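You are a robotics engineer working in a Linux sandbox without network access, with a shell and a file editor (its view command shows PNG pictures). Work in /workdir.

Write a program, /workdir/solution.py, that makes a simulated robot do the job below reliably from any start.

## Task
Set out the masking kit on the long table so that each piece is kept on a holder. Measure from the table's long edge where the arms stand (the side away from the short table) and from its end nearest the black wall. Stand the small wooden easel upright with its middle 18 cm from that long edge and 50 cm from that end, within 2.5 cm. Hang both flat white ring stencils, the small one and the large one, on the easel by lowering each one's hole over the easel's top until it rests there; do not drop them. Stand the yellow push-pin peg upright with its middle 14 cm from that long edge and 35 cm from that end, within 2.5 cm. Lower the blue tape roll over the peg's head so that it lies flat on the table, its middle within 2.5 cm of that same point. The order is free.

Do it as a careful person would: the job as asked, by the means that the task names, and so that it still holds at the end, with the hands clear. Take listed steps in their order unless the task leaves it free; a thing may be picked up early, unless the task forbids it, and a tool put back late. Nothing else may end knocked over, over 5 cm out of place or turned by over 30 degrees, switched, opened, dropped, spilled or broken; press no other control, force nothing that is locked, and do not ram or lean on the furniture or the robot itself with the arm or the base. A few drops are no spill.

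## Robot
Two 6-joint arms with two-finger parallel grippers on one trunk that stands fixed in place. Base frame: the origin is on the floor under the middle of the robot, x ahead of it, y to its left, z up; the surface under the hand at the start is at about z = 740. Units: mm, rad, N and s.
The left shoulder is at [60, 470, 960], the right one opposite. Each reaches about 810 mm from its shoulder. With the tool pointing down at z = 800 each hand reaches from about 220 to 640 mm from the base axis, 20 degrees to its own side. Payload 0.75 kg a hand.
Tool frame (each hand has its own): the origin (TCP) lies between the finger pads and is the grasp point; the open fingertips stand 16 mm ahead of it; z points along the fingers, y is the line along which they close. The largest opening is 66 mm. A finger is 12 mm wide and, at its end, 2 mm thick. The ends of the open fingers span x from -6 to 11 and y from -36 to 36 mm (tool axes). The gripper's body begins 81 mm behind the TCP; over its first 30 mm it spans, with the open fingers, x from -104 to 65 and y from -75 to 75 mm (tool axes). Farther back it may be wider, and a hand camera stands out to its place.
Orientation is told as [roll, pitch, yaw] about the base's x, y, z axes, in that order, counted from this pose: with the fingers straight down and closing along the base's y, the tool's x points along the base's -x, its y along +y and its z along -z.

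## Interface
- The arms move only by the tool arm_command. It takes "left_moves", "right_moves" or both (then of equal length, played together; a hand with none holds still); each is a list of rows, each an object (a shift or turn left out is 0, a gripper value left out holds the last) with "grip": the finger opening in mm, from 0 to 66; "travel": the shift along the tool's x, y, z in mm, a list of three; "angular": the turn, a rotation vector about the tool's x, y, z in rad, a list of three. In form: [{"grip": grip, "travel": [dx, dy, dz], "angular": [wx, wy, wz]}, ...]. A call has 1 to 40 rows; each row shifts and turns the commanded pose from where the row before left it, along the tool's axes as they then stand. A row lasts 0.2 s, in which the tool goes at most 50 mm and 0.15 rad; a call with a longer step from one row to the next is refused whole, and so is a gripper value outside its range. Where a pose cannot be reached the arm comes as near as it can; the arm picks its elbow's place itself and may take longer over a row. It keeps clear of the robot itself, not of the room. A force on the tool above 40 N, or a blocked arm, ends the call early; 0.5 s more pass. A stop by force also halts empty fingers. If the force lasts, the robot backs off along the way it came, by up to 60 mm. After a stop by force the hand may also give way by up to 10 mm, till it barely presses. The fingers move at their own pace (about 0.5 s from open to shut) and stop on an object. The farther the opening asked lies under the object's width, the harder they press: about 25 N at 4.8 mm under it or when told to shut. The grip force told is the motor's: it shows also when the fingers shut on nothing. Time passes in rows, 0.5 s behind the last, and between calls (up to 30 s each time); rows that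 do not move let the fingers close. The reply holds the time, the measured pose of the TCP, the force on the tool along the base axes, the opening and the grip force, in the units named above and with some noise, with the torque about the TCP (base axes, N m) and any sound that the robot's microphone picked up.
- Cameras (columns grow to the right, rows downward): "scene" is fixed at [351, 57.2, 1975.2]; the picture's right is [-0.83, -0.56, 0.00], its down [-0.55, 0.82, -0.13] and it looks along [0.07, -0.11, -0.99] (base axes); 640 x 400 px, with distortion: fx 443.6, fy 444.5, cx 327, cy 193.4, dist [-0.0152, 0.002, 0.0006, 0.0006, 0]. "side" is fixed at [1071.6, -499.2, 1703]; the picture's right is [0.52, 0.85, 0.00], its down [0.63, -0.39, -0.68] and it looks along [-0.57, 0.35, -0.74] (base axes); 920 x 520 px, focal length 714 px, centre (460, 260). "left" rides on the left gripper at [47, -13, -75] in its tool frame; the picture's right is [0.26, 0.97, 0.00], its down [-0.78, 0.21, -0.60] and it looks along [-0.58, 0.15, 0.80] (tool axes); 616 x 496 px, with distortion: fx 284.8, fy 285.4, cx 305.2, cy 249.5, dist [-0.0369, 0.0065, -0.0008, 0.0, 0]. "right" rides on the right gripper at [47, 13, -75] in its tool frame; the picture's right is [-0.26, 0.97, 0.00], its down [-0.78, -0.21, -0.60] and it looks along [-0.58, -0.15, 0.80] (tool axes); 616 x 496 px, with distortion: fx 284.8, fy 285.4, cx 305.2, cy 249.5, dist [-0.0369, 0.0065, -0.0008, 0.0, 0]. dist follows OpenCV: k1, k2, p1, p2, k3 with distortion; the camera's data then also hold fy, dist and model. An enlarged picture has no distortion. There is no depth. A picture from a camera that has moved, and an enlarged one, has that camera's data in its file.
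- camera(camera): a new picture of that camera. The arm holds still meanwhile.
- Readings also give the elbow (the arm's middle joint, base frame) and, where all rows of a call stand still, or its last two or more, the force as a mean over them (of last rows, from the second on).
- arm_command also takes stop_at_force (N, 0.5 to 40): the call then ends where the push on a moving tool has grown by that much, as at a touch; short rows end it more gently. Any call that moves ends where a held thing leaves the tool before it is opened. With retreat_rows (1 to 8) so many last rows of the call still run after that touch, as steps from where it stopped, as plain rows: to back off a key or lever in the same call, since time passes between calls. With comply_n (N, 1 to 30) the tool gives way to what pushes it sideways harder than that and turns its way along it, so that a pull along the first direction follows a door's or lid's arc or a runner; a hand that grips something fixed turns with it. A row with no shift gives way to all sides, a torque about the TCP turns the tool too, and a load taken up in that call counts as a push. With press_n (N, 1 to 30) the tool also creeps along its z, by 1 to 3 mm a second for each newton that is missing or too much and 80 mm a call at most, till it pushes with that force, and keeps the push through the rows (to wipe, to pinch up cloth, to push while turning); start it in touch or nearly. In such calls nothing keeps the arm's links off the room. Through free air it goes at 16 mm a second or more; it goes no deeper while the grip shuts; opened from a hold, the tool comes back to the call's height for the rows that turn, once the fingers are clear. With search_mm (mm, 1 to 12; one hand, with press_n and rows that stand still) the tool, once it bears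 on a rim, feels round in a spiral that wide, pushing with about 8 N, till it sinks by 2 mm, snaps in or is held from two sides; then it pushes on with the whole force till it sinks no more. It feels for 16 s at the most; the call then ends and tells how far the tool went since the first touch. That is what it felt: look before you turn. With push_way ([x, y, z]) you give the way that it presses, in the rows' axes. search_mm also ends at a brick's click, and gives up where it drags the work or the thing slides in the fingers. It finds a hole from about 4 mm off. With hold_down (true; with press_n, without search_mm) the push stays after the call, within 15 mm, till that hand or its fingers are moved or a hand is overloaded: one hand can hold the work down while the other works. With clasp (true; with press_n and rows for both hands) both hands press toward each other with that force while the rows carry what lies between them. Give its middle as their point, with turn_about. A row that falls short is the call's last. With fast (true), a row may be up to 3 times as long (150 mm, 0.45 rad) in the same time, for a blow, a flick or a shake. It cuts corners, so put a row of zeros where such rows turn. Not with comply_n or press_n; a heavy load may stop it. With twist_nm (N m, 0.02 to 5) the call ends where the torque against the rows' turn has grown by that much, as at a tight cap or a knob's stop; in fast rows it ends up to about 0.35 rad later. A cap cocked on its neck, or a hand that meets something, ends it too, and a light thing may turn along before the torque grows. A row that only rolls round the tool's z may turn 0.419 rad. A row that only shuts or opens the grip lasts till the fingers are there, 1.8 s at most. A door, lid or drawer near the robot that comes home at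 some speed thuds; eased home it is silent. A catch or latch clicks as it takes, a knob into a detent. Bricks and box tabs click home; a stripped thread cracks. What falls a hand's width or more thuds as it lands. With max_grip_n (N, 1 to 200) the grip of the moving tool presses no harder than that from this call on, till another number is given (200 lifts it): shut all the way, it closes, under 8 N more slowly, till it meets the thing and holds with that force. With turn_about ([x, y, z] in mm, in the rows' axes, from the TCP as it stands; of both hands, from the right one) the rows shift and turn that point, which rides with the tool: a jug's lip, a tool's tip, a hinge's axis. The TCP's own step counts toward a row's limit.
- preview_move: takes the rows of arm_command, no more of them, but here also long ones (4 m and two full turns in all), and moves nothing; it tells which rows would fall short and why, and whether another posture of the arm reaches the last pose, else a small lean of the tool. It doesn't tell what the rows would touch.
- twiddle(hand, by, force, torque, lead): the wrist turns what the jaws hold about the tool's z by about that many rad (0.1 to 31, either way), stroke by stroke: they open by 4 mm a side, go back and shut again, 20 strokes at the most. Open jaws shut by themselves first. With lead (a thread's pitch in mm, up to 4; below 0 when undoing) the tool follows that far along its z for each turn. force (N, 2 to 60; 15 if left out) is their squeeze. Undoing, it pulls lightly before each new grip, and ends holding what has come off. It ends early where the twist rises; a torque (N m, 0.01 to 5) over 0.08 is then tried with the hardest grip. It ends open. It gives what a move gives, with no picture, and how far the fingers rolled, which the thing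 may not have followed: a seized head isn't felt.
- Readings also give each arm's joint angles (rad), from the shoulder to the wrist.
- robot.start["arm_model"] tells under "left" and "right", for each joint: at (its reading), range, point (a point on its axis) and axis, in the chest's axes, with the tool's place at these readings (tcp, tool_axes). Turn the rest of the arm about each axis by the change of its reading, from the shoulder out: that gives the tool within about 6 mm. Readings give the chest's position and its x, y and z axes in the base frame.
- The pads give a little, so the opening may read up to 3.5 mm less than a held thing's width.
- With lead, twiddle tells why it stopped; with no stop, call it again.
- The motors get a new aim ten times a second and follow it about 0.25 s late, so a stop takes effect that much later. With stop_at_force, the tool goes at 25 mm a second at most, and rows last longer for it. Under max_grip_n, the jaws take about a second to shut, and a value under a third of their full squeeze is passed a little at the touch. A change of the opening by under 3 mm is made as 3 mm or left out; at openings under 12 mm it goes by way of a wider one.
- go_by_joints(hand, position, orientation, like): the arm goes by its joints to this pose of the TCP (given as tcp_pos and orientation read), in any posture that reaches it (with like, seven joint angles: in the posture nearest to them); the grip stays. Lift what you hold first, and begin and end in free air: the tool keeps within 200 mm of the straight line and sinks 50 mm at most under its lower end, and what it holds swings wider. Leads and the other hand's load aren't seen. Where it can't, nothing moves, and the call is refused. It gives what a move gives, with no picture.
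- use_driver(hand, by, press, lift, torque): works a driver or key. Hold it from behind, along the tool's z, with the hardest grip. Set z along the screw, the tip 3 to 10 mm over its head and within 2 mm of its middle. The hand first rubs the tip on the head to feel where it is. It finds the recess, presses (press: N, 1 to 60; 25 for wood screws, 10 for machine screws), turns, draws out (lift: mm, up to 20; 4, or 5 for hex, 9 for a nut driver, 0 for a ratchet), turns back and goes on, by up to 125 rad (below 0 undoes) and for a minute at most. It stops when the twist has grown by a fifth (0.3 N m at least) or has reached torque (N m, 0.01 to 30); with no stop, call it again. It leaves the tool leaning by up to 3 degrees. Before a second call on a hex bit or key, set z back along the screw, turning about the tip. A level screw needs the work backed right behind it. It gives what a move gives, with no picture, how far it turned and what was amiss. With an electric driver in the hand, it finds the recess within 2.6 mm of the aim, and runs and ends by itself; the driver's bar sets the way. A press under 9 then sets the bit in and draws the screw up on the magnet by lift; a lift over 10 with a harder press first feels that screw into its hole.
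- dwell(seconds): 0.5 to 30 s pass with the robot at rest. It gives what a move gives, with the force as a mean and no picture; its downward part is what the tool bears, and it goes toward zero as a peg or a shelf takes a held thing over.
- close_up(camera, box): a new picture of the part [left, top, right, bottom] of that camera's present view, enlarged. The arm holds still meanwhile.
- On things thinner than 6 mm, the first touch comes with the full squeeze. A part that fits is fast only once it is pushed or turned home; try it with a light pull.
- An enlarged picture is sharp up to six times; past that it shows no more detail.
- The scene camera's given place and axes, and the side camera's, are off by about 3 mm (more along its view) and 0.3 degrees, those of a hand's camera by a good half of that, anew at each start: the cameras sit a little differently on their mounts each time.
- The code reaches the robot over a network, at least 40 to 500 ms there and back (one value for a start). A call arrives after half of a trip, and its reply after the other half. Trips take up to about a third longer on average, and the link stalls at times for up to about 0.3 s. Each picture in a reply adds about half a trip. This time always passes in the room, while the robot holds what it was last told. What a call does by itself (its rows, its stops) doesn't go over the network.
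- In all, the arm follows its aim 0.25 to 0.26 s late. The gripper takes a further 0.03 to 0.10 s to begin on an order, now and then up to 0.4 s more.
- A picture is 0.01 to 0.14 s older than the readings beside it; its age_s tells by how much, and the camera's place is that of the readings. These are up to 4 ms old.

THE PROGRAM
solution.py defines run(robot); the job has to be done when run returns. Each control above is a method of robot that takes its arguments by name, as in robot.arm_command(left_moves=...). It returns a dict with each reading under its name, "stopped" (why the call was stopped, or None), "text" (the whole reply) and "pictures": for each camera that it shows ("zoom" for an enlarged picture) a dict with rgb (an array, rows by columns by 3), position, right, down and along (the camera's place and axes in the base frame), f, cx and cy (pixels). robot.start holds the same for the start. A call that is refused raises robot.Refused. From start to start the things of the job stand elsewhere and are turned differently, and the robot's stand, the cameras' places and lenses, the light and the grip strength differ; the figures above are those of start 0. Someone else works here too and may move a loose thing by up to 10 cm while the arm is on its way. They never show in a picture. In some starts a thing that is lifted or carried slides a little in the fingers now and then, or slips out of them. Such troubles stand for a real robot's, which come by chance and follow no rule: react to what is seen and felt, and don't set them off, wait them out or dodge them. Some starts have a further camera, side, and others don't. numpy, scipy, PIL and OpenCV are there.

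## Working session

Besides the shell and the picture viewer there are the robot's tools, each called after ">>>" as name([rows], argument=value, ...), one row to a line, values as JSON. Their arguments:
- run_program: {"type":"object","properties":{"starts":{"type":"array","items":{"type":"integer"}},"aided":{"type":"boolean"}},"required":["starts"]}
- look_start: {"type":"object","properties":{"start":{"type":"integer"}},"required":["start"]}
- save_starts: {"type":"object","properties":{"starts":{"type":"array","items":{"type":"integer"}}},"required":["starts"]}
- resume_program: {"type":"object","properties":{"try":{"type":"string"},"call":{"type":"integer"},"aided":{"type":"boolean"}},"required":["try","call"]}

Start 0 reads:
time: 0.0
left_tcp_pos: [380.6, 173.9, 991.2]
left_orientation: [0.009, 0.009, -0.002]
left_wrist_force: [0.3, 0.1, 0.0]
left_torque: [0.01, 0.05, 0.01]
left_finger_gap: 66.0
left_grip_force: 0.0
left_joint angles: [0.747, 0.284, 0.0, 1.421, 0.0, 1.449, 0.744]
left_elbow: [164.0, 373.9, 1231.1]
right_tcp_pos: [329.2, -130.6, 991.2]
right_orientation: [-0.009, 0.009, 0.002]
right_wrist_force: [0.2, -0.3, -0.9]
right_torque: [-0.04, 0.01, 0.0]
right_finger_gap: 66.0
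right_grip_force: 0.1
right_joint angles: [0.901, 0.274, 0.0, 1.436, 0.002, 1.443, 0.897]
right_elbow: [145.8, -361.1, 1233.1]
chest position: [0.0, 0.0, 960.0]
chest axes: [[1.0, -0.0004, 0.0], [0.0004, 1.0, 0.0], [0.0, 0.0, 1.0]]
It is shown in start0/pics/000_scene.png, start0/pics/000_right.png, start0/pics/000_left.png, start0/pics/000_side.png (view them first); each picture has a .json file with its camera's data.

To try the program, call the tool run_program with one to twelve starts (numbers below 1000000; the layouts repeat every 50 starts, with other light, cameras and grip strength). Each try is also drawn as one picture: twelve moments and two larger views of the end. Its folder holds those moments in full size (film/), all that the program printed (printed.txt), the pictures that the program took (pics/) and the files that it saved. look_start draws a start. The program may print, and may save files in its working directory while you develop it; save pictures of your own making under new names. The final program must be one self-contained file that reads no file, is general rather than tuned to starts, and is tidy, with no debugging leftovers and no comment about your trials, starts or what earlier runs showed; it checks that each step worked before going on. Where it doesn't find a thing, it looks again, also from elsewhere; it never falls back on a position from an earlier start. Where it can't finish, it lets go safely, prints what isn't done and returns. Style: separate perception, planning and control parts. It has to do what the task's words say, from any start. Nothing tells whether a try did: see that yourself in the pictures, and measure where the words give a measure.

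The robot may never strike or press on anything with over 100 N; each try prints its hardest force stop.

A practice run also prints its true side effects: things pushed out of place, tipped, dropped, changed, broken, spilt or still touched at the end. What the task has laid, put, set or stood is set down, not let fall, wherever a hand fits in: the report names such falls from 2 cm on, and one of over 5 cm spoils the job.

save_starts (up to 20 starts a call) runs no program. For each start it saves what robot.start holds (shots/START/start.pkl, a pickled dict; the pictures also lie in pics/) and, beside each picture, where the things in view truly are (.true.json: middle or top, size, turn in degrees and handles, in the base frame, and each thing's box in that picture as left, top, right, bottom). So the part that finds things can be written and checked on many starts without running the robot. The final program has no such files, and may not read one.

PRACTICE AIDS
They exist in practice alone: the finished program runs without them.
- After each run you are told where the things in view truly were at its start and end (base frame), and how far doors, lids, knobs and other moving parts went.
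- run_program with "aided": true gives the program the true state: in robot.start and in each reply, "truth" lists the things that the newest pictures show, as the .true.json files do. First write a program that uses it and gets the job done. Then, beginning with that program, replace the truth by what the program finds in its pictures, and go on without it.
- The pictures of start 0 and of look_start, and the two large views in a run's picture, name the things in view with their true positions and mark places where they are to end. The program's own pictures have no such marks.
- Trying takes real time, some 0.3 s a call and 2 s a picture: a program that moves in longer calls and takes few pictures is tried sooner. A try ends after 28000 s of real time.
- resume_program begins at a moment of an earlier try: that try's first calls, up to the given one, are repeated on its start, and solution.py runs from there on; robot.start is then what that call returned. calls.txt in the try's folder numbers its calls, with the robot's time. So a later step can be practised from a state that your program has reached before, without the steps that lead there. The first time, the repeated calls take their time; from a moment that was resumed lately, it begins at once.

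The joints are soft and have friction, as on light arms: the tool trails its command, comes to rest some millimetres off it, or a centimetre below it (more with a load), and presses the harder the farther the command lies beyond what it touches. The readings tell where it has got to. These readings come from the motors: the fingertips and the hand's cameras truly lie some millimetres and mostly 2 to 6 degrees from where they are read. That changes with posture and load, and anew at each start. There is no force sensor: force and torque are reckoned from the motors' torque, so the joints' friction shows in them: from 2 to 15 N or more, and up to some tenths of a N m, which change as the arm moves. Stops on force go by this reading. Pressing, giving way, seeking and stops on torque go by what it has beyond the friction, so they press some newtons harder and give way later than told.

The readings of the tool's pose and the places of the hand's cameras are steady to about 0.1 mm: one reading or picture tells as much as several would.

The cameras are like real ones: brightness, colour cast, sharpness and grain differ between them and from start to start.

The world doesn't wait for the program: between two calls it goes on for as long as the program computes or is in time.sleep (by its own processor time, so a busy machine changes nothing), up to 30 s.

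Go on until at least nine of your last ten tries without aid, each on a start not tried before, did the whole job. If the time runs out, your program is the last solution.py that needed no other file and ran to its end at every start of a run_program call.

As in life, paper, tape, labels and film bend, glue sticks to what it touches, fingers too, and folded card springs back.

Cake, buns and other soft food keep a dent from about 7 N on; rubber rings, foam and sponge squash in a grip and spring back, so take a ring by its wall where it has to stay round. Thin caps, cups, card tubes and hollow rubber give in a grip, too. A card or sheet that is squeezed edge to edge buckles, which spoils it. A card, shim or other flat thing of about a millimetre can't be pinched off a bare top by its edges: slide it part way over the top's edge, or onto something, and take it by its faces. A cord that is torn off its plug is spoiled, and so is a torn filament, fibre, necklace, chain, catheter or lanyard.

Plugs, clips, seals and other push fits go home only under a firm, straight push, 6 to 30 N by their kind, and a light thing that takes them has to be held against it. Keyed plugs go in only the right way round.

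```bash
cd /workdir && ls -laR . | head -50 && nproc && free -g && python3 -V && python3 -c "import cv2, scipy, numpy; print(cv2.__version__, scipy.__version__, numpy.__version__)"; pip list 2>/dev/null
```

```text
.:
total 16
drwxr-xr-x  4 agent agent 4096 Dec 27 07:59 .
drwxr-xr-x 22 root  root  4096 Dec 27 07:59 ..
drwxr-xr-x  2 agent agent 4096 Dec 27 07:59 pics
drwxr-xr-x  3 agent agent 4096 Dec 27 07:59 start0

./pics:
total 8
drwxr-xr-x 2 agent agent 4096 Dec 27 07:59 .
drwxr-xr-x 4 agent agent 4096 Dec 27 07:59 ..

./start0:
total 12
drwxr-xr-x 3 agent agent 4096 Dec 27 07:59 .
drwxr-xr-x 4 agent agent 4096 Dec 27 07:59 ..
drwxr-xr-x 2 agent agent 4096 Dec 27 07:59 pics

./start0/pics:
total 1836
drwxr-xr-x 2 agent agent   4096 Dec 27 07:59 .
drwxr-xr-x 3 agent agent   4096 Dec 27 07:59 ..
-rw-r--r-- 1 agent agent    271 Jan  1  1970 000_left.json
-rw-r--r-- 1 agent agent 429998 Jan  1  1970 000_left.png
-rw-r--r-- 1 agent agent    274 Jan  1  1970 000_right.json
-rw-r--r-- 1 agent agent 423246 Jan  1  1970 000_right.png
-rw-r--r-- 1 agent agent    273 Jan  1  1970 000_scene.json
-rw-r--r-- 1 agent agent 388096 Jan  1  1970 000_scene.png
-rw-r--r-- 1 agent agent    196 Jan  1  1970 000_side.json
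-rw-r--r-- 1 agent agent 608948 Jan  1  1970 000_side.png
2
               total        used        free      shared  buff/cache   available
Mem:               3           0           3           0           0           3
Swap:              0           0           0
Python 3.13.15
4.12.0 1.16.1 2.3.5
```

View /workdir/start0/pics/000_scene.png

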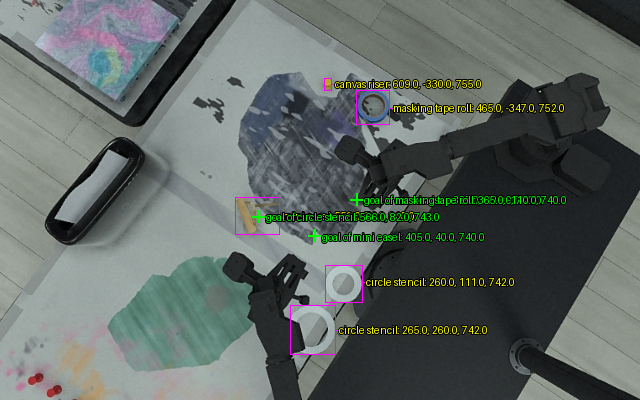

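View /workdir/start0/pics/000_side.png

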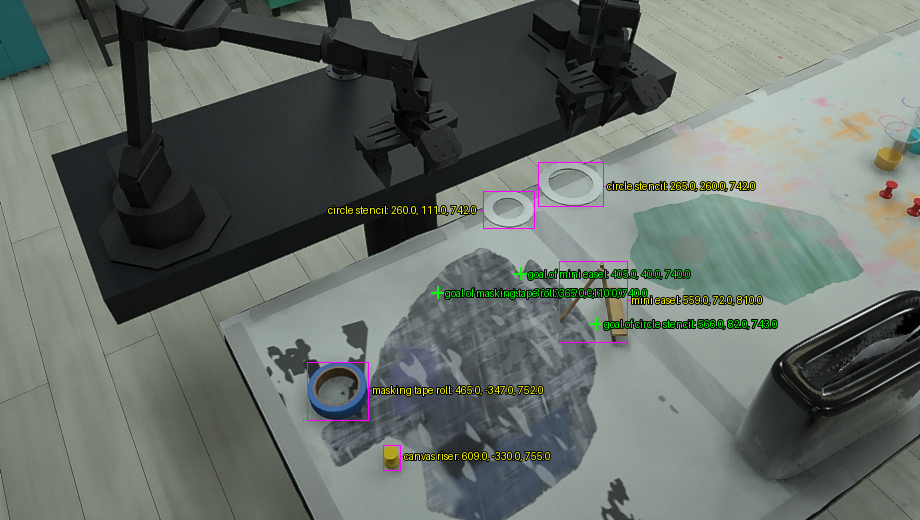

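View /workdir/start0/pics/000_left.png

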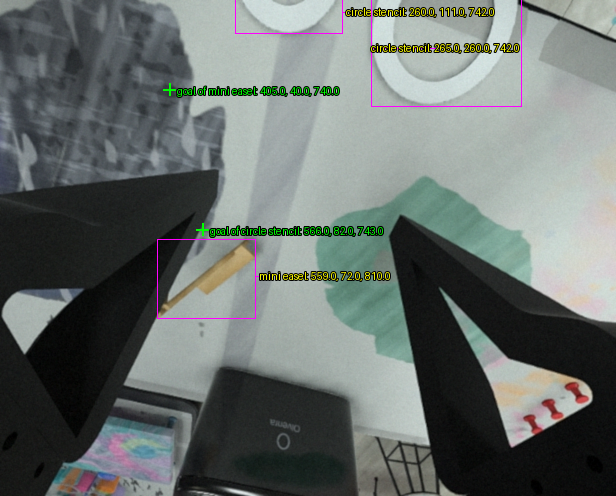

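View /workdir/start0/pics/000_right.png

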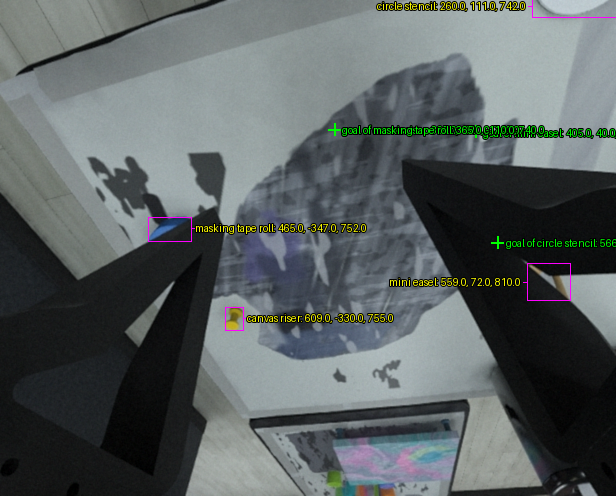

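>>> save_starts(starts=[0,1,2,3,4,5,6,7,8,9,10,11,12,13,14,15,16,17,18,19])

```text
shots/0: start.pkl, pics/000_scene.true.json, pics/000_right.true.json, pics/000_left.true.json, pics/000_side.true.json
shots/1: start.pkl, pics/000_scene.true.json, pics/000_right.true.json, pics/000_left.true.json, pics/000_side.true.json
shots/2: start.pkl, pics/000_scene.true.json, pics/000_right.true.json, pics/000_left.true.json, pics/000_side.true.json
shots/3: start.pkl, pics/000_scene.true.json, pics/000_right.true.json, pics/000_left.true.json, pics/000_side.true.json
shots/4: start.pkl, pics/000_scene.true.json, pics/000_right.true.json, pics/000_left.true.json, pics/000_side.true.json
shots/5: start.pkl, pics/000_scene.true.json, pics/000_right.true.json, pics/000_left.true.json, pics/000_side.true.json
shots/6: start.pkl, pics/000_scene.true.json, pics/000_right.true.json, pics/000_left.true.json, pics/000_side.true.json
shots/7: start.pkl, pics/000_scene.true.json, pics/000_right.true.json, pics/000_left.true.json, pics/000_side.true.json
shots/8: start.pkl, pics/000_scene.true.json, pics/000_right.true.json, pics/000_left.true.json, pics/000_side.true.json
shots/9: start.pkl, pics/000_scene.true.json, pics/000_right.true.json, pics/000_left.true.json, pics/000_side.true.json
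shots/10: start.pkl, pics/000_scene.true.json, pics/000_right.true.json, pics/000_left.true.json, pics/000_side.true.json
shots/11: start.pkl, pics/000_scene.true.json, pics/000_right.true.json, pics/000_left.true.json, pics/000_side.true.json
shots/12: start.pkl, pics/000_scene.true.json, pics/000_right.true.json, pics/000_left.true.json, pics/000_side.true.json
shots/13: start.pkl, pics/000_scene.true.json, pics/000_right.true.json, pics/000_left.true.json, pics/000_side.true.json
shots/14: start.pkl, pics/000_scene.true.json, pics/000_right.true.json, pics/000_left.true.json, pics/000_side.true.json
shots/15: start.pkl, pics/000_scene.true.json, pics/000_right.true.json, pics/000_left.true.json, pics/000_side.true.json
shots/16: start.pkl, pics/000_scene.true.json, pics/000_right.true.json, pics/000_left.true.json, pics/000_side.true.json
shots/17: start.pkl, pics/000_scene.true.json, pics/000_right.true.json, pics/000_left.true.json, pics/000_side.true.json
shots/18: start.pkl, pics/000_scene.true.json, pics/000_right.true.json, pics/000_left.true.json, pics/000_side.true.json
shots/19: start.pkl, pics/000_scene.true.json, pics/000_right.true.json, pics/000_left.true.json, pics/000_side.true.json
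```

```bash
cd /workdir && cat start0/pics/*.json; ls -R shots | head -40
```

```text
{"position": [334.0, 161.2, 1067.3], "right": [-0.2546, 0.967, 0.0101], "down": [0.7803, 0.1993, 0.5927], "along": [0.5711, 0.1588, -0.8054], "f": 284.8, "cx": 305.2, "cy": 249.5, "fy": 285.4, "dist": [-0.0369, 0.0065, -0.0008, 0.0, 0], "model": "radial", "age_s": 0.105}{"position": [282.3, -117.8, 1066.2], "right": [0.2541, 0.9672, -0.0113], "down": [0.7802, -0.198, 0.5935], "along": [0.5717, -0.1596, -0.8048], "f": 284.8, "cx": 305.2, "cy": 249.5, "fy": 285.4, "dist": [-0.0369, 0.0065, -0.0008, 0.0, 0], "model": "radial", "age_s": 0.111}{"position": [351.0, 57.2, 1975.2], "right": [-0.8307, -0.5567, 0.0], "down": [-0.5519, 0.8235, -0.1314], "along": [0.0731, -0.1091, -0.9913], "f": 443.6, "cx": 327.0, "cy": 193.4, "fy": 444.5, "dist": [-0.0152, 0.002, 0.0006, 0.0006, 0], "model": "radial", "age_s": 0.104}{"position": [1071.6, -499.2, 1703.0], "right": [0.5248, 0.8512, 0.0], "down": [0.6278, -0.387, -0.6754], "along": [-0.5749, 0.3544, -0.7375], "f": 714.3, "cx": 460.0, "cy": 260.0, "age_s": 0.118}shots:
0
1
10
11
12
13
14
15
16
17
18
19
2
3
4
5
6
7
8
9

shots/0:
pics
start.pkl

shots/0/pics:
000_left.json
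000_left.png
000_left.true.json
000_right.json
000_right.png
000_right.true.json
000_scene.json
000_scene.png
000_scene.true.json
000_side.json
000_side.png
000_side.true.json
```

```bash
cd /workdir && cat shots/0/pics/000_scene.true.json; echo; python3 -c "
import pickle, numpy as np
s=pickle.load(open('shots/0/start.pkl','rb'))
for k,v in s.items():
    if k=='pictures':
        for c,p in v.items(): print(c,{a:(b if a!='rgb' else b.shape) for a,b in p.items()})
    else: print(k,':',v)
"
```

```text
{"time_s": 0.0, "things": [{"name": "mini easel", "centre": [559.0, 72.0, 810.0], "size": [100.0, 104.0, 144.0], "yaw": 147.0, "tilt": 0, "foot_top_z": [739.0, 882.0], "box": [235, 197, 279, 234]}, {"name": "long table far end", "top": [605.0, 5.0, 740.0], "size": [840.0, 660.0], "yaw": -90.0}, {"name": "circle stencil", "centre": [260.0, 111.0, 742.0], "size": [102.0, 97.0, 4.0], "yaw": 180.0, "tilt": 0, "foot_top_z": [740.0, 744.0], "box": [325, 265, 362, 302]}, {"name": "circle stencil", "centre": [265.0, 260.0, 742.0], "size": [132.0, 126.0, 4.0], "yaw": 180.0, "tilt": 0, "foot_top_z": [740.0, 744.0], "box": [290, 305, 335, 354]}, {"name": "canvas riser", "centre": [609.0, -330.0, 755.0], "size": [24.0, 24.0, 30.0], "yaw": 159.0, "tilt": 0, "foot_top_z": [740.0, 770.0], "box": [324, 78, 331, 90]}, {"name": "masking tape roll", "centre": [465.0, -347.0, 752.0], "size": [92.0, 88.0, 24.0], "yaw": 90.0, "tilt": 0, "foot_top_z": [740.0, 764.0], "box": [356, 90, 389, 124]}]}
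stopped : None
text : time: 0.0
left_tcp_pos: [380.6, 173.9, 991.2]
left_orientation: [0.009, 0.009, -0.002]
left_wrist_force: [0.3, 0.1, 0.0]
left_torque: [0.01, 0.05, 0.01]
left_finger_gap: 66.0
left_grip_force: 0.0
left_joint angles: [0.747, 0.284, 0.0, 1.421, 0.0, 1.449, 0.744]
left_elbow: [164.0, 373.9, 1231.1]
right_tcp_pos: [329.2, -130.6, 991.2]
right_orientation: [-0.009, 0.009, 0.002]
right_wrist_force: [0.2, -0.3, -0.9]
right_torque: [-0.04, 0.01, 0.0]
right_finger_gap: 66.0
right_grip_force: 0.1
right_joint angles: [0.901, 0.274, 0.0, 1.436, 0.002, 1.443, 0.897]
right_elbow: [145.8, -361.1, 1233.1]
chest position: [0.0, 0.0, 960.0]
chest axes: [[1.0, -0.0004, 0.0], [0.0004, 1.0, 0.0], [0.0, 0.0, 1.0]]
time : 0.0
left_tcp_pos : [380.6, 173.9, 991.2]
left_orientation : [0.009, 0.009, -0.002]
left_wrist_force : [0.3, 0.1, 0.0]
left_torque : [0.01, 0.05, 0.01]
left_finger_gap : 66.0
left_grip_force : 0.0
left_joint angles : [0.747, 0.284, 0.0, 1.421, 0.0, 1.449, 0.744]
left_elbow : [164.0, 373.9, 1231.1]
right_tcp_pos : [329.2, -130.6, 991.2]
right_orientation : [-0.009, 0.009, 0.002]
right_wrist_force : [0.2, -0.3, -0.9]
right_torque : [-0.04, 0.01, 0.0]
right_finger_gap : 66.0
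right_grip_force : 0.1
right_joint angles : [0.901, 0.274, 0.0, 1.436, 0.002, 1.443, 0.897]
right_elbow : [145.8, -361.1, 1233.1]
chest position : [0.0, 0.0, 960.0]
chest axes : [[1.0, -0.0004, 0.0], [0.0004, 1.0, 0.0], [0.0, 0.0, 1.0]]
scene {'position': array([ 351. ,   57.2, 1975.2]), 'right': array([-0.8307, -0.5567,  0.    ]), 'down': array([-0.5519,  0.8235, -0.1314]), 'along': array([ 0.0731, -0.1091, -0.9913]), 'f': 443.6, 'cx': 327.0, 'cy': 193.4, 'fy': 444.5, 'dist': array([-0.0152,  0.002 ,  0.0006,  0.0006,  0.    ]), 'model': 'radial', 'age_s': 0.104, 'rgb': (400, 640, 3)}
right {'position': array([ 282.3, -117.8, 1066.2]), 'right': array([ 0.2541,  0.9672, -0.0113]), 'down': array([ 0.7802, -0.198 ,  0.5935]), 'along': array([ 0.5717, -0.1596, -0.8048]), 'f': 284.8, 'cx': 305.2, 'cy': 249.5, 'fy': 285.4, 'dist': array([-0.0369,  0.0065, -0.0008,  0.    ,  0.    ]), 'model': 'radial', 'age_s': 0.111, 'rgb': (496, 616, 3)}
left {'position': array([ 334. ,  161.2, 1067.3]), 'right': array([-0.2546,  0.967 ,  0.0101]), 'down': array([0.7803, 0.1993, 0.5927]), 'along': array([ 0.5711,  0.1588, -0.8054]), 'f': 284.8, 'cx': 305.2, 'cy': 249.5, 'fy': 285.4, 'dist': array([-0.0369,  0.0065, -0.0008,  0.    ,  0.    ]), 'model': 'radial', 'age_s': 0.105, 'rgb': (496, 616, 3)}
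side {'position': array([1071.6, -499.2, 1703. ]), 'right': array([0.5248, 0.8512, 0.    ]), 'down': array([ 0.6278, -0.387 , -0.6754]), 'along': array([-0.5749,  0.3544, -0.7375]), 'f': 714.3, 'cx': 460.0, 'cy': 260.0, 'age_s': 0.118, 'rgb': (520, 920, 3)}
arm_model : {'left': {'at': [0.74613, 0.28414, 0.0, 1.42122, -0.00052, 1.4488, 0.74403], 'range': [[-3.05433, 3.05433], [-1.81514, 1.22173], [0.0, 0.0], [0.03491, 3.10669], [-3.05433, 3.05433], [-1.8326, 2.19911], [-3.05433, 3.05433]], 'point': [[60.0, 470.0, -48.0], [60.0, 470.0, 0.0], [60.0, 470.0, 0.0], [163.7, 374.1, 271.3], [309.3, 239.6, 244.4], [382.0, 172.3, 231.0], [381.1, 173.2, 126.3]], 'axis': [[0.0, 0.0, -1.0], [0.6789, 0.7343, 0.0], [0.0, 0.0, 0.0], [0.6789, 0.7343, 0.0], [-0.7276, 0.6727, 0.1342], [0.6789, 0.7342, 0.0004], [0.009, -0.0089, 0.9999]], 'slides': [False, False, False, False, False, False, False], 'tcp': [380.3, 174.1, 31.3], 'tool_axes': [[-1.0, 0.0014, 0.0082], [0.0014, 1.0, 0.0089], [-0.0082, 0.0089, -0.9999]]}, 'right': {'at': [0.90024, 0.27471, 0.0, 1.43553, 0.00087, 1.44409, 0.89762], 'range': [[-3.05433, 3.05433], [-1.81514, 1.22173], [0.0, 0.0], [0.03491, 3.10669], [-3.05433, 3.05433], [-1.8326, 2.19911], [-3.05433, 3.05433]], 'point': [[60.0, -470.0, -48.1], [60.0, -470.0, 0.0], [60.0, -470.0, 0.0], [146.2, -361.3, 272.6], [269.3, -206.2, 244.8], [330.8, -128.6, 230.9], [329.9, -129.6, 126.1]], 'axis': [[0.0, 0.0, 1.0], [-0.7835, 0.6215, 0.0], [0.0, 0.0, 0.0], [-0.7835, 0.6215, 0.0], [0.6154, 0.7758, -0.1391], [-0.7834, 0.6216, 0.0009], [-0.0087, -0.0094, -0.9999]], 'slides': [False, False, False, False, False, False, False], 'tcp': [329.2, -130.5, 31.1], 'tool_axes': [[-1.0, -0.0017, 0.0079], [-0.0018, 1.0, -0.0094], [-0.0079, -0.0094, -0.9999]]}}
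```

>>> save_starts(starts=[20,21,22,23,24,25,26,27,28,29])

```text
shots/20: start.pkl, pics/000_scene.true.json, pics/000_right.true.json, pics/000_left.true.json, pics/000_side.true.json
shots/21: start.pkl, pics/000_scene.true.json, pics/000_right.true.json, pics/000_left.true.json, pics/000_side.true.json
shots/22: start.pkl, pics/000_scene.true.json, pics/000_right.true.json, pics/000_left.true.json, pics/000_side.true.json
shots/23: start.pkl, pics/000_scene.true.json, pics/000_right.true.json, pics/000_left.true.json, pics/000_side.true.json
shots/24: start.pkl, pics/000_scene.true.json, pics/000_right.true.json, pics/000_left.true.json, pics/000_side.true.json
shots/25: start.pkl, pics/000_scene.true.json, pics/000_right.true.json, pics/000_left.true.json, pics/000_side.true.json
shots/26: start.pkl, pics/000_scene.true.json, pics/000_right.true.json, pics/000_left.true.json, pics/000_side.true.json
shots/27: start.pkl, pics/000_scene.true.json, pics/000_right.true.json, pics/000_left.true.json, pics/000_side.true.json
shots/28: start.pkl, pics/000_scene.true.json, pics/000_right.true.json, pics/000_left.true.json, pics/000_side.true.json
shots/29: start.pkl, pics/000_scene.true.json, pics/000_right.true.json, pics/000_left.true.json, pics/000_side.true.json
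```

```bash
cd /workdir && python3 -c "
import pickle, json, numpy as np,glob
for i in range(30):
    s=pickle.load(open(f'shots/{i}/start.pkl','rb'))
    th={}
    print('--',i, list(s['pictures']), s['left_tcp_pos'], s['right_tcp_pos'], s['chest position'], s['pictures']['scene']['position'], s['pictures']['scene']['rgb'].shape,s['pictures']['scene']['f'], s['arm_model']['left']['point'][1])
    seen=[]
    for f in glob.glob(f'shots/{i}/pics/*.true.json'):
        for t in json.load(open(f))['things']:
            key=(t['name'],tuple(t.get('centre',t.get('top'))))
            if key in seen: continue
            seen.append(key)
            print('   ',t['name'],t.get('centre',t.get('top')),t['size'],t['yaw'],t.get('tilt'),t.get('foot_top_z'))
"
```

```text
-- 0 ['scene', 'right', 'left', 'side'] [380.6, 173.9, 991.2] [329.2, -130.6, 991.2] [0.0, 0.0, 960.0] [ 351.    57.2 1975.2] (400, 640, 3) 443.6 [60.0, 470.0, 0.0]
    mini easel [559.0, 72.0, 810.0] [100.0, 104.0, 144.0] 147.0 0 [739.0, 882.0]
    long table far end [605.0, 5.0, 740.0] [840.0, 660.0] -90.0 None None
    circle stencil [260.0, 111.0, 742.0] [102.0, 97.0, 4.0] 180.0 0 [740.0, 744.0]
    circle stencil [265.0, 260.0, 742.0] [132.0, 126.0, 4.0] 180.0 0 [740.0, 744.0]
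    canvas riser [609.0, -330.0, 755.0] [24.0, 24.0, 30.0] 159.0 0 [740.0, 770.0]
    masking tape roll [465.0, -347.0, 752.0] [92.0, 88.0, 24.0] 90.0 0 [740.0, 764.0]
-- 1 ['scene', 'right', 'left', 'side'] [329.8, 714.2, 1040.0] [265.3, -117.7, 1091.0] [-0.0, 0.3, 960.2] [ 960.9  190.2 1996.6] (400, 640, 3) 515.2 [60.0, 470.0, 0.0]
    mini easel [606.0, 126.0, 810.0] [100.0, 104.0, 144.0] -159.0 0 [739.0, 882.0]
    long table far end [705.0, 5.0, 740.0] [840.0, 660.0] -90.0 None None
    circle stencil [360.0, 111.0, 742.0] [102.0, 97.0, 4.0] 180.0 0 [740.0, 744.0]
    circle stencil [365.0, 260.0, 742.0] [132.0, 126.0, 4.0] 180.0 0 [740.0, 744.0]
    canvas riser [552.0, -265.0, 755.0] [24.0, 24.0, 30.0] -111.0 0 [740.0, 770.0]
    masking tape roll [412.0, -369.0, 752.0] [92.0, 88.0, 24.0] -47.0 0 [740.0, 764.0]
    paint cup [660.0, 850.0, 783.0] [66.0, 63.0, 85.0] -25.0 0 [740.0, 825.0]
-- 2 ['scene', 'right', 'left', 'side'] [442.6, 399.7, 1022.2] [351.5, -41.6, 1009.4] [0.0, 0.1, 960.1] [ 219.   451.8 2302.5] (400, 640, 3) 541.3 [60.0, 470.0, 0.0]
    mini easel [447.0, 189.0, 810.0] [100.0, 104.0, 144.0] -75.0 0 [739.0, 882.0]
    long table far end [605.0, 55.0, 740.0] [840.0, 660.0] -90.0 None None
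    circle stencil [260.0, 161.0, 742.0] [102.0, 97.0, 4.0] 180.0 0 [740.0, 744.0]
    circle stencil [265.0, 310.0, 742.0] [132.0, 126.0, 4.0] 180.0 0 [740.0, 744.0]
    canvas riser [528.0, 8.0, 755.0] [24.0, 24.0, 30.0] -179.0 0 [740.0, 770.0]
    masking tape roll [280.0, -120.0, 752.0] [92.0, 88.0, 24.0] -52.0 0 [740.0, 764.0]
-- 3 ['scene', 'right', 'left', 'side'] [270.2, 106.7, 1077.7] [318.1, -156.2, 1024.0] [0.2, -0.0, 960.2] [ 605.4  250.7 1981. ] (400, 640, 3) 541.3 [60.0, 470.0, 0.0]
    mini easel [529.0, -36.0, 810.0] [100.0, 104.0, 144.0] -158.0 0 [739.0, 882.0]
    long table far end [655.0, 5.0, 740.0] [840.0, 660.0] -90.0 None None
    circle stencil [310.0, 111.0, 742.0] [102.0, 97.0, 4.0] 180.0 0 [740.0, 744.0]
    circle stencil [315.0, 260.0, 742.0] [132.0, 126.0, 4.0] 180.0 0 [740.0, 744.0]
    canvas riser [416.0, -272.0, 755.0] [24.0, 24.0, 30.0] 0.0 0 [740.0, 770.0]
    masking tape roll [510.0, -366.0, 752.0] [92.0, 88.0, 24.0] -122.0 0 [740.0, 764.0]
-- 4 ['scene', 'right', 'left', 'side'] [341.7, 241.5, 1086.5] [279.6, -76.2, 1055.0] [0.1, 0.0, 959.9] [ 653.8  -28.7 2013.3] (400, 640, 3) 477.1 [60.0, 470.0, 0.0]
    mini easel [466.0, 226.0, 810.0] [100.0, 104.0, 144.0] 86.0 0 [739.0, 882.0]
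    long table far end [655.0, 5.0, 740.0] [840.0, 660.0] -90.0 None None
    circle stencil [310.0, 111.0, 742.0] [102.0, 97.0, 4.0] 180.0 0 [740.0, 744.0]
    circle stencil [315.0, 260.0, 742.0] [132.0, 126.0, 4.0] 180.0 0 [740.0, 744.0]
    canvas riser [559.0, -9.0, 755.0] [24.0, 24.0, 30.0] 171.0 0 [740.0, 770.0]
    masking tape roll [383.0, -325.0, 752.0] [92.0, 88.0, 24.0] -101.0 0 [740.0, 764.0]
-- 5 ['scene', 'right', 'left', 'side'] [344.9, 80.3, 990.6] [341.7, -240.6, 1021.2] [-0.1, 0.0, 959.9] [ 723.2  216.2 1970.1] (400, 640, 3) 541.3 [60.0, 470.0, 0.0]
    mini easel [555.0, -97.0, 810.0] [100.0, 104.0, 144.0] 159.0 0 [739.0, 882.0]
    long table far end [705.0, 5.0, 740.0] [840.0, 660.0] -90.0 None None
    circle stencil [360.0, 111.0, 742.0] [102.0, 97.0, 4.0] 180.0 0 [740.0, 744.0]
    circle stencil [365.0, 260.0, 742.0] [132.0, 126.0, 4.0] 180.0 0 [740.0, 744.0]
    canvas riser [709.0, -305.0, 755.0] [24.0, 24.0, 30.0] -173.0 0 [740.0, 770.0]
    masking tape roll [513.0, -279.0, 752.0] [92.0, 88.0, 24.0] 14.0 0 [740.0, 764.0]
-- 6 ['scene', 'right', 'left', 'side'] [342.7, 700.6, 1072.4] [328.0, -134.4, 1035.6] [-0.0, 0.1, 960.1] [1104.5  191.6 2299.3] (400, 640, 3) 541.3 [60.0, 470.0, 0.0]
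    mini easel [657.0, 92.0, 810.0] [100.0, 104.0, 144.0] -39.0 0 [739.0, 882.0]
    long table far end [605.0, -45.0, 740.0] [840.0, 660.0] -90.0 None None
    circle stencil [260.0, 61.0, 742.0] [102.0, 97.0, 4.0] 180.0 0 [740.0, 744.0]
    circle stencil [265.0, 210.0, 742.0] [132.0, 126.0, 4.0] 180.0 0 [740.0, 744.0]
    canvas riser [564.0, -184.0, 755.0] [24.0, 24.0, 30.0] 69.0 0 [740.0, 770.0]
    masking tape roll [428.0, -304.0, 752.0] [92.0, 88.0, 24.0] -98.0 0 [740.0, 764.0]
    paint cup [560.0, 800.0, 783.0] [66.0, 63.0, 85.0] -25.0 0 [740.0, 825.0]
    paint cup [560.0, 900.0, 783.0] [66.0, 63.0, 85.0] 75.0 0 [740.0, 825.0]
    canvas riser [620.0, 722.0, 755.0] [24.0, 24.0, 30.0] -180.0 0 [740.0, 770.0]
-- 7 ['scene', 'right', 'left', 'side'] [328.7, 132.1, 1021.9] [271.6, -100.6, 1073.1] [0.0, -0.1, 959.9] [ 878.1  -44.9 1990.3] (400, 640, 3) 541.3 [60.0, 470.0, 0.0]
    mini easel [585.0, -28.0, 810.0] [100.0, 104.0, 144.0] 54.0 0 [739.0, 882.0]
    long table far end [705.0, 5.0, 740.0] [840.0, 660.0] -90.0 None None
    circle stencil [360.0, 111.0, 742.0] [102.0, 97.0, 4.0] 180.0 0 [740.0, 744.0]
    circle stencil [365.0, 260.0, 742.0] [132.0, 126.0, 4.0] 180.0 0 [740.0, 744.0]
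    canvas riser [542.0, -142.0, 755.0] [24.0, 24.0, 30.0] -72.0 0 [740.0, 770.0]
    masking tape roll [401.0, -268.0, 752.0] [92.0, 88.0, 24.0] 108.0 0 [740.0, 764.0]
-- 8 ['scene', 'right', 'left', 'side'] [385.1, 225.9, 1013.4] [332.8, -122.0, 990.9] [-0.2, -0.0, 960.1] [ 205.4  273.5 1956.5] (400, 640, 3) 541.3 [60.0, 470.0, 0.0]
    mini easel [610.0, 96.0, 810.0] [100.0, 104.0, 144.0] -51.0 0 [739.0, 882.0]
    long table far end [605.0, 55.0, 740.0] [840.0, 660.0] -90.0 None None
    circle stencil [260.0, 161.0, 742.0] [102.0, 97.0, 4.0] 180.0 0 [740.0, 744.0]
    circle stencil [265.0, 310.0, 742.0] [132.0, 126.0, 4.0] 180.0 0 [740.0, 744.0]
    canvas riser [531.0, -138.0, 755.0] [24.0, 24.0, 30.0] -167.0 0 [740.0, 770.0]
    masking tape roll [322.0, -198.0, 752.0] [92.0, 88.0, 24.0] 68.0 0 [740.0, 764.0]
-- 9 ['scene', 'right', 'left', 'side'] [335.8, 114.0, 1047.2] [358.9, -214.5, 1026.0] [-0.0, -0.1, 960.1] [ 866.8 -296.6 1924.7] (400, 640, 3) 541.3 [60.0, 470.0, 0.0]
    mini easel [567.0, 139.0, 810.0] [100.0, 104.0, 144.0] -132.0 0 [739.0, 882.0]
    long table far end [605.0, -45.0, 740.0] [840.0, 660.0] -90.0 None None
    circle stencil [260.0, 61.0, 742.0] [102.0, 97.0, 4.0] 180.0 0 [740.0, 744.0]
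    circle stencil [265.0, 210.0, 742.0] [132.0, 126.0, 4.0] 180.0 0 [740.0, 744.0]
    canvas riser [432.0, -260.0, 755.0] [24.0, 24.0, 30.0] 106.0 0 [740.0, 770.0]
    masking tape roll [340.0, -262.0, 752.0] [92.0, 88.0, 24.0] -91.0 0 [740.0, 764.0]
-- 10 ['scene', 'right', 'left', 'side'] [337.2, 109.2, 1017.5] [312.1, -167.2, 1073.5] [0.0, 0.0, 959.9] [ 864.4 -217.4 2304.6] (400, 640, 3) 541.3 [60.0, 470.0, 0.0]
    mini easel [585.0, 2.0, 810.0] [100.0, 104.0, 144.0] -64.0 0 [739.0, 882.0]
    long table far end [605.0, 5.0, 740.0] [840.0, 660.0] -90.0 None None
    circle stencil [260.0, 111.0, 742.0] [102.0, 97.0, 4.0] 180.0 0 [740.0, 744.0]
    circle stencil [265.0, 260.0, 742.0] [132.0, 126.0, 4.0] 180.0 0 [740.0, 744.0]
    canvas riser [419.0, -273.0, 755.0] [24.0, 24.0, 30.0] 70.0 0 [740.0, 770.0]
    masking tape roll [337.0, -268.0, 752.0] [92.0, 88.0, 24.0] 75.0 0 [740.0, 764.0]
-- 11 ['scene', 'right', 'left', 'side'] [307.3, 737.7, 1045.8] [342.6, -90.9, 1022.9] [0.0, -0.1, 959.9] [1058.9  163.  1972.6] (400, 640, 3) 529.6 [60.0, 470.0, 0.0]
    mini easel [631.0, 189.0, 810.0] [100.0, 104.0, 144.0] 49.0 0 [739.0, 882.0]
    long table far end [705.0, 55.0, 740.0] [840.0, 660.0] -90.0 None None
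    circle stencil [360.0, 161.0, 742.0] [102.0, 97.0, 4.0] 180.0 0 [740.0, 744.0]
    circle stencil [365.0, 310.0, 742.0] [132.0, 126.0, 4.0] 180.0 0 [740.0, 744.0]
    canvas riser [687.0, -192.0, 755.0] [24.0, 24.0, 30.0] -130.0 0 [740.0, 770.0]
    masking tape roll [512.0, -340.0, 752.0] [92.0, 88.0, 24.0] 92.0 0 [740.0, 764.0]
-- 12 ['scene', 'right', 'left', 'side'] [318.7, 155.1, 1066.4] [316.6, -159.1, 1082.7] [0.0, 0.1, 960.0] [ 720.1 -121.4 2005.3] (400, 640, 3) 541.3 [60.0, 470.0, 0.0]
    mini easel [599.0, 32.0, 810.0] [100.0, 104.0, 144.0] -126.0 0 [739.0, 882.0]
    long table far end [655.0, 5.0, 740.0] [840.0, 660.0] -90.0 None None
    circle stencil [310.0, 111.0, 742.0] [102.0, 97.0, 4.0] 180.0 0 [740.0, 744.0]
    circle stencil [315.0, 260.0, 742.0] [132.0, 126.0, 4.0] 180.0 0 [740.0, 744.0]
    canvas riser [521.0, -195.0, 755.0] [24.0, 24.0, 30.0] -43.0 0 [740.0, 770.0]
    masking tape roll [359.0, -323.0, 752.0] [92.0, 88.0, 24.0] -21.0 0 [740.0, 764.0]
-- 13 ['scene', 'right', 'left', 'side'] [328.8, 130.8, 1056.4] [299.6, -188.9, 1092.5] [0.1, 0.1, 959.9] [ 704.9  -44.6 2010.7] (400, 640, 3) 518.1 [60.0, 470.0, 0.0]
    mini easel [576.0, -11.0, 810.0] [100.0, 104.0, 144.0] -59.0 0 [739.0, 882.0]
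    long table far end [655.0, 5.0, 740.0] [840.0, 660.0] -90.0 None None
    circle stencil [310.0, 111.0, 742.0] [102.0, 97.0, 4.0] 180.0 0 [740.0, 744.0]
    circle stencil [315.0, 260.0, 742.0] [132.0, 126.0, 4.0] 180.0 0 [740.0, 744.0]
    canvas riser [580.0, -139.0, 755.0] [24.0, 24.0, 30.0] -146.0 0 [740.0, 770.0]
    masking tape roll [385.0, -373.0, 752.0] [92.0, 88.0, 24.0] -168.0 0 [740.0, 764.0]
-- 14 ['scene', 'right', 'left', 'side'] [335.7, 113.3, 1048.2] [442.2, -331.6, 1049.4] [-0.1, 0.1, 960.1] [ 767.3  -19.5 1979.7] (400, 640, 3) 541.3 [60.0, 470.0, 0.0]
    mini easel [497.0, -77.0, 810.0] [100.0, 104.0, 144.0] -73.0 0 [739.0, 882.0]
    long table far end [655.0, 5.0, 740.0] [840.0, 660.0] -90.0 None None
    circle stencil [310.0, 111.0, 742.0] [102.0, 97.0, 4.0] 180.0 0 [740.0, 744.0]
    circle stencil [315.0, 260.0, 742.0] [132.0, 126.0, 4.0] 180.0 0 [740.0, 744.0]
    canvas riser [650.0, -350.0, 755.0] [24.0, 24.0, 30.0] 114.0 0 [740.0, 770.0]
    masking tape roll [478.0, -350.0, 752.0] [92.0, 88.0, 24.0] 93.0 0 [740.0, 764.0]
-- 15 ['scene', 'right', 'left', 'side'] [348.5, 689.1, 977.8] [312.8, -166.3, 1086.7] [0.1, -0.0, 959.9] [ 978.4  -71.1 1991.5] (400, 640, 3) 519.0 [60.0, 470.0, 0.0]
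    mini easel [651.0, 135.0, 810.0] [100.0, 104.0, 144.0] 106.0 0 [739.0, 882.0]
    long table far end [705.0, -45.0, 740.0] [840.0, 660.0] -90.0 None None
    circle stencil [360.0, 61.0, 742.0] [102.0, 97.0, 4.0] 180.0 0 [740.0, 744.0]
    circle stencil [365.0, 210.0, 742.0] [132.0, 126.0, 4.0] 180.0 0 [740.0, 744.0]
    canvas riser [607.0, -327.0, 755.0] [24.0, 24.0, 30.0] 89.0 0 [740.0, 770.0]
    masking tape roll [407.0, -453.0, 752.0] [92.0, 88.0, 24.0] 100.0 0 [740.0, 764.0]
    paint cup [660.0, 800.0, 783.0] [66.0, 63.0, 85.0] -25.0 0 [740.0, 825.0]
    paint cup [660.0, 900.0, 783.0] [66.0, 63.0, 85.0] 75.0 0 [740.0, 825.0]
    canvas riser [720.0, 721.0, 755.0] [24.0, 24.0, 30.0] 180.0 0 [740.0, 770.0]
-- 16 ['scene', 'right', 'left', 'side'] [289.5, 752.5, 1038.6] [345.9, -76.1, 1026.4] [0.1, -0.1, 960.0] [ 747.1  597.4 1952.1] (400, 640, 3) 541.3 [60.0, 470.0, 0.0]
    mini easel [623.0, 221.0, 810.0] [100.0, 104.0, 144.0] 75.0 0 [739.0, 882.0]
    long table far end [655.0, 55.0, 740.0] [840.0, 660.0] -90.0 None None
    circle stencil [310.0, 161.0, 742.0] [102.0, 97.0, 4.0] 180.0 0 [740.0, 744.0]
    circle stencil [315.0, 310.0, 742.0] [132.0, 126.0, 4.0] 180.0 0 [740.0, 744.0]
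    canvas riser [494.0, -144.0, 755.0] [24.0, 24.0, 30.0] 28.0 0 [740.0, 770.0]
    masking tape roll [456.0, -271.0, 752.0] [92.0, 88.0, 24.0] 76.0 0 [740.0, 764.0]
    paint cup [610.0, 900.0, 783.0] [66.0, 63.0, 85.0] -25.0 0 [740.0, 825.0]
-- 17 ['scene', 'right', 'left', 'side'] [342.8, 90.4, 1030.8] [328.7, -132.4, 991.6] [-0.0, 0.0, 960.0] [ 795.5 -140.5 1970.8] (400, 640, 3) 541.3 [60.0, 470.0, 0.0]
    mini easel [573.0, -33.0, 810.0] [100.0, 104.0, 144.0] 174.0 0 [739.0, 882.0]
    long table far end [655.0, 5.0, 740.0] [840.0, 660.0] -90.0 None None
    circle stencil [310.0, 111.0, 742.0] [102.0, 97.0, 4.0] 180.0 0 [740.0, 744.0]
    circle stencil [315.0, 260.0, 742.0] [132.0, 126.0, 4.0] 180.0 0 [740.0, 744.0]
    canvas riser [637.0, -201.0, 755.0] [24.0, 24.0, 30.0] 114.0 0 [740.0, 770.0]
    masking tape roll [431.0, -347.0, 752.0] [92.0, 88.0, 24.0] -151.0 0 [740.0, 764.0]
-- 18 ['scene', 'right', 'left', 'side'] [330.5, 257.2, 1056.3] [351.8, -36.6, 990.1] [0.0, 0.0, 960.1] [ 864.3 -215.1 1929.1] (400, 640, 3) 541.3 [60.0, 470.0, 0.0]
    mini easel [517.0, 250.0, 810.0] [100.0, 104.0, 144.0] 137.0 0 [739.0, 882.0]
    long table far end [605.0, 55.0, 740.0] [840.0, 660.0] -90.0 None None
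    circle stencil [260.0, 161.0, 742.0] [102.0, 97.0, 4.0] 180.0 0 [740.0, 744.0]
    circle stencil [265.0, 310.0, 742.0] [132.0, 126.0, 4.0] 180.0 0 [740.0, 744.0]
    canvas riser [575.0, 21.0, 755.0] [24.0, 24.0, 30.0] 134.0 0 [740.0, 770.0]
    masking tape roll [384.0, -340.0, 752.0] [92.0, 88.0, 24.0] 26.0 0 [740.0, 764.0]
-- 19 ['scene', 'right', 'left', 'side'] [314.8, 730.2, 1044.3] [340.7, -97.0, 1047.4] [0.1, 0.0, 960.0] [ 524.2   84.2 2029.8] (400, 640, 3) 441.4 [60.0, 470.0, 0.0]
    mini easel [618.0, 179.0, 810.0] [100.0, 104.0, 144.0] 35.0 0 [739.0, 882.0]
    long table far end [705.0, 5.0, 740.0] [840.0, 660.0] -90.0 None None
    circle stencil [360.0, 111.0, 742.0] [102.0, 97.0, 4.0] 180.0 0 [740.0, 744.0]
    circle stencil [365.0, 260.0, 742.0] [132.0, 126.0, 4.0] 180.0 0 [740.0, 744.0]
    canvas riser [637.0, -144.0, 755.0] [24.0, 24.0, 30.0] 95.0 0 [740.0, 770.0]
    masking tape roll [390.0, -293.0, 752.0] [92.0, 88.0, 24.0] -158.0 0 [740.0, 764.0]
-- 20 ['scene', 'right', 'left', 'side'] [312.9, 733.0, 1060.2] [341.6, -92.0, 990.8] [-0.2, 0.2, 960.1] [ 980.6  -18.7 1949.5] (400, 640, 3) 541.3 [60.0, 470.0, 0.0]
    mini easel [638.0, 172.0, 810.0] [100.0, 104.0, 144.0] -171.0 0 [739.0, 882.0]
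    long table far end [655.0, 5.0, 740.0] [840.0, 660.0] -90.0 None None
    circle stencil [310.0, 111.0, 742.0] [102.0, 97.0, 4.0] 180.0 0 [740.0, 744.0]
    circle stencil [315.0, 260.0, 742.0] [132.0, 126.0, 4.0] 180.0 0 [740.0, 744.0]
    canvas riser [539.0, -184.0, 755.0] [24.0, 24.0, 30.0] -128.0 0 [740.0, 770.0]
    masking tape roll [404.0, -281.0, 752.0] [92.0, 88.0, 24.0] -30.0 0 [740.0, 764.0]
    paint cup [610.0, 850.0, 783.0] [66.0, 63.0, 85.0] -25.0 0 [740.0, 825.0]
-- 21 ['scene', 'right', 'left', 'side'] [350.1, 50.5, 989.4] [306.8, -177.3, 1077.7] [-0.1, 0.1, 960.2] [ 738.8  246.  1951.3] (400, 640, 3) 541.3 [60.0, 470.0, 0.0]
    mini easel [556.0, -93.0, 810.0] [100.0, 104.0, 144.0] -106.0 0 [739.0, 882.0]
    long table far end [655.0, -45.0, 740.0] [840.0, 660.0] -90.0 None None
    circle stencil [310.0, 61.0, 742.0] [102.0, 97.0, 4.0] 180.0 0 [740.0, 744.0]
    circle stencil [315.0, 210.0, 742.0] [132.0, 126.0, 4.0] 180.0 0 [740.0, 744.0]
    canvas riser [457.0, -251.0, 755.0] [24.0, 24.0, 30.0] -122.0 0 [740.0, 770.0]
    masking tape roll [422.0, -345.0, 752.0] [92.0, 88.0, 24.0] -144.0 0 [740.0, 764.0]
-- 22 ['scene', 'right', 'left', 'side'] [337.7, 109.2, 1022.9] [315.8, -160.6, 1032.1] [0.1, -0.1, 960.0] [ 685.6   32.6 2348. ] (400, 640, 3) 541.3 [60.0, 470.0, 0.0]
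    mini easel [503.0, 38.0, 810.0] [100.0, 104.0, 144.0] -39.0 0 [739.0, 882.0]
    long table far end [655.0, 55.0, 740.0] [840.0, 660.0] -90.0 None None
    circle stencil [310.0, 161.0, 742.0] [102.0, 97.0, 4.0] 180.0 0 [740.0, 744.0]
    circle stencil [315.0, 310.0, 742.0] [132.0, 126.0, 4.0] 180.0 0 [740.0, 744.0]
    canvas riser [512.0, -222.0, 755.0] [24.0, 24.0, 30.0] -56.0 0 [740.0, 770.0]
    masking tape roll [341.0, -296.0, 752.0] [92.0, 88.0, 24.0] -135.0 0 [740.0, 764.0]
-- 23 ['scene', 'right', 'left', 'side'] [346.6, 72.6, 1018.1] [307.3, -176.7, 1084.6] [-0.0, 0.1, 960.0] [ 843.1 -204.8 1964.2] (400, 640, 3) 541.3 [60.0, 470.0, 0.0]
    mini easel [432.0, -66.0, 810.0] [100.0, 104.0, 144.0] 64.0 0 [739.0, 882.0]
    long table far end [655.0, 5.0, 740.0] [840.0, 660.0] -90.0 None None
    circle stencil [310.0, 111.0, 742.0] [102.0, 97.0, 4.0] 180.0 0 [740.0, 744.0]
    circle stencil [315.0, 260.0, 742.0] [132.0, 126.0, 4.0] 180.0 0 [740.0, 744.0]
    canvas riser [453.0, -253.0, 755.0] [24.0, 24.0, 30.0] -113.0 0 [740.0, 770.0]
    masking tape roll [507.0, -393.0, 752.0] [92.0, 88.0, 24.0] -33.0 0 [740.0, 764.0]
-- 24 ['scene', 'right', 'left', 'side'] [299.4, 741.8, 981.3] [326.8, -136.2, 992.1] [0.1, -0.2, 960.0] [ 876.8  333.1 1984.8] (400, 640, 3) 541.3 [60.0, 470.0, 0.0]
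    mini easel [672.0, 170.0, 810.0] [100.0, 104.0, 144.0] -108.0 0 [739.0, 882.0]
    long table far end [655.0, 5.0, 740.0] [840.0, 660.0] -90.0 None None
    circle stencil [310.0, 111.0, 742.0] [102.0, 97.0, 4.0] 180.0 0 [740.0, 744.0]
    circle stencil [315.0, 260.0, 742.0] [132.0, 126.0, 4.0] 180.0 0 [740.0, 744.0]
    canvas riser [575.0, -61.0, 755.0] [24.0, 24.0, 30.0] 87.0 0 [740.0, 770.0]
    masking tape roll [392.0, -203.0, 752.0] [92.0, 88.0, 24.0] -80.0 0 [740.0, 764.0]
    paint cup [610.0, 850.0, 783.0] [66.0, 63.0, 85.0] -25.0 0 [740.0, 825.0]
    paint cup [610.0, 950.0, 783.0] [66.0, 63.0, 85.0] 75.0 0 [740.0, 825.0]
    canvas riser [670.0, 771.0, 755.0] [24.0, 24.0, 30.0] 180.0 0 [740.0, 770.0]
-- 25 ['scene', 'right', 'left', 'side'] [336.6, 111.1, 1018.2] [365.1, -205.1, 1026.9] [-0.1, 0.1, 960.0] [ 822.2 -234.5 1973.9] (400, 640, 3) 541.3 [60.0, 470.0, 0.0]
    mini easel [498.0, -42.0, 810.0] [100.0, 104.0, 144.0] 98.0 0 [739.0, 882.0]
    long table far end [655.0, 5.0, 740.0] [840.0, 660.0] -90.0 None None
    circle stencil [310.0, 111.0, 742.0] [102.0, 97.0, 4.0] 180.0 0 [740.0, 744.0]
    circle stencil [315.0, 260.0, 742.0] [132.0, 126.0, 4.0] 180.0 0 [740.0, 744.0]
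    canvas riser [469.0, -153.0, 755.0] [24.0, 24.0, 30.0] 128.0 0 [740.0, 770.0]
    masking tape roll [484.0, -305.0, 752.0] [92.0, 88.0, 24.0] -147.0 0 [740.0, 764.0]
-- 26 ['scene', 'right', 'left', 'side'] [326.5, 138.7, 1059.6] [327.3, -133.7, 991.4] [-0.0, -0.0, 960.0] [ 777.3 -241.4 1973.9] (400, 640, 3) 541.3 [60.0, 470.0, 0.0]
    mini easel [443.0, -39.0, 810.0] [100.0, 104.0, 144.0] 68.0 0 [739.0, 882.0]
    long table far end [655.0, 55.0, 740.0] [840.0, 660.0] -90.0 None None
    circle stencil [310.0, 161.0, 742.0] [102.0, 97.0, 4.0] 180.0 0 [740.0, 744.0]
    circle stencil [315.0, 310.0, 742.0] [132.0, 126.0, 4.0] 180.0 0 [740.0, 744.0]
    canvas riser [482.0, -185.0, 755.0] [24.0, 24.0, 30.0] 25.0 0 [740.0, 770.0]
    masking tape roll [399.0, -361.0, 752.0] [92.0, 88.0, 24.0] 12.0 0 [740.0, 764.0]
-- 27 ['scene', 'right', 'left', 'side'] [370.0, 194.9, 1023.3] [368.6, -198.3, 1014.9] [-0.0, 0.1, 959.9] [ 893.2  253.1 1920.9] (400, 640, 3) 541.3 [60.0, 470.0, 0.0]
    mini easel [611.0, 47.0, 810.0] [100.0, 104.0, 144.0] -67.0 0 [739.0, 882.0]
    long table far end [655.0, 5.0, 740.0] [840.0, 660.0] -90.0 None None
    circle stencil [310.0, 111.0, 742.0] [102.0, 97.0, 4.0] 180.0 0 [740.0, 744.0]
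    circle stencil [315.0, 260.0, 742.0] [132.0, 126.0, 4.0] 180.0 0 [740.0, 744.0]
    canvas riser [639.0, -126.0, 755.0] [24.0, 24.0, 30.0] 172.0 0 [740.0, 770.0]
    masking tape roll [514.0, -310.0, 752.0] [92.0, 88.0, 24.0] 133.0 0 [740.0, 764.0]
-- 28 ['scene', 'right', 'left', 'side'] [325.7, 716.0, 979.8] [334.8, -114.7, 991.9] [0.2, -0.0, 959.8] [ 677.4 -281.4 1945.2] (400, 640, 3) 541.3 [60.0, 470.0, 0.0]
    mini easel [642.0, 87.0, 810.0] [100.0, 104.0, 144.0] -169.0 0 [739.0, 882.0]
    long table far end [655.0, 5.0, 740.0] [840.0, 660.0] -90.0 None None
    circle stencil [310.0, 111.0, 742.0] [102.0, 97.0, 4.0] 180.0 0 [740.0, 744.0]
    circle stencil [315.0, 260.0, 742.0] [132.0, 126.0, 4.0] 180.0 0 [740.0, 744.0]
    canvas riser [529.0, -196.0, 755.0] [24.0, 24.0, 30.0] 134.0 0 [740.0, 770.0]
    masking tape roll [415.0, -310.0, 752.0] [92.0, 88.0, 24.0] -124.0 0 [740.0, 764.0]
    paint cup [610.0, 850.0, 783.0] [66.0, 63.0, 85.0] -25.0 0 [740.0, 825.0]
    canvas riser [670.0, 771.0, 755.0] [24.0, 24.0, 30.0] 180.0 0 [740.0, 770.0]
    paint cup [610.0, 950.0, 783.0] [66.0, 63.0, 85.0] 75.0 0 [740.0, 825.0]
-- 29 ['scene', 'right', 'left', 'side'] [377.5, 180.7, 991.2] [388.7, -223.3, 1018.1] [-0.1, -0.1, 960.0] [ 789.8 -355.  1921.9] (400, 640, 3) 541.3 [60.0, 470.0, 0.0]
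    mini easel [633.0, 96.0, 810.0] [100.0, 104.0, 144.0] 165.0 0 [739.0, 882.0]
    long table far end [655.0, 5.0, 740.0] [840.0, 660.0] -90.0 None None
    circle stencil [310.0, 111.0, 742.0] [102.0, 97.0, 4.0] 180.0 0 [740.0, 744.0]
    circle stencil [315.0, 260.0, 742.0] [132.0, 126.0, 4.0] 180.0 0 [740.0, 744.0]
    canvas riser [657.0, -292.0, 755.0] [24.0, 24.0, 30.0] -4.0 0 [740.0, 770.0]
    masking tape roll [471.0, -374.0, 752.0] [92.0, 88.0, 24.0] 70.0 0 [740.0, 764.0]
```

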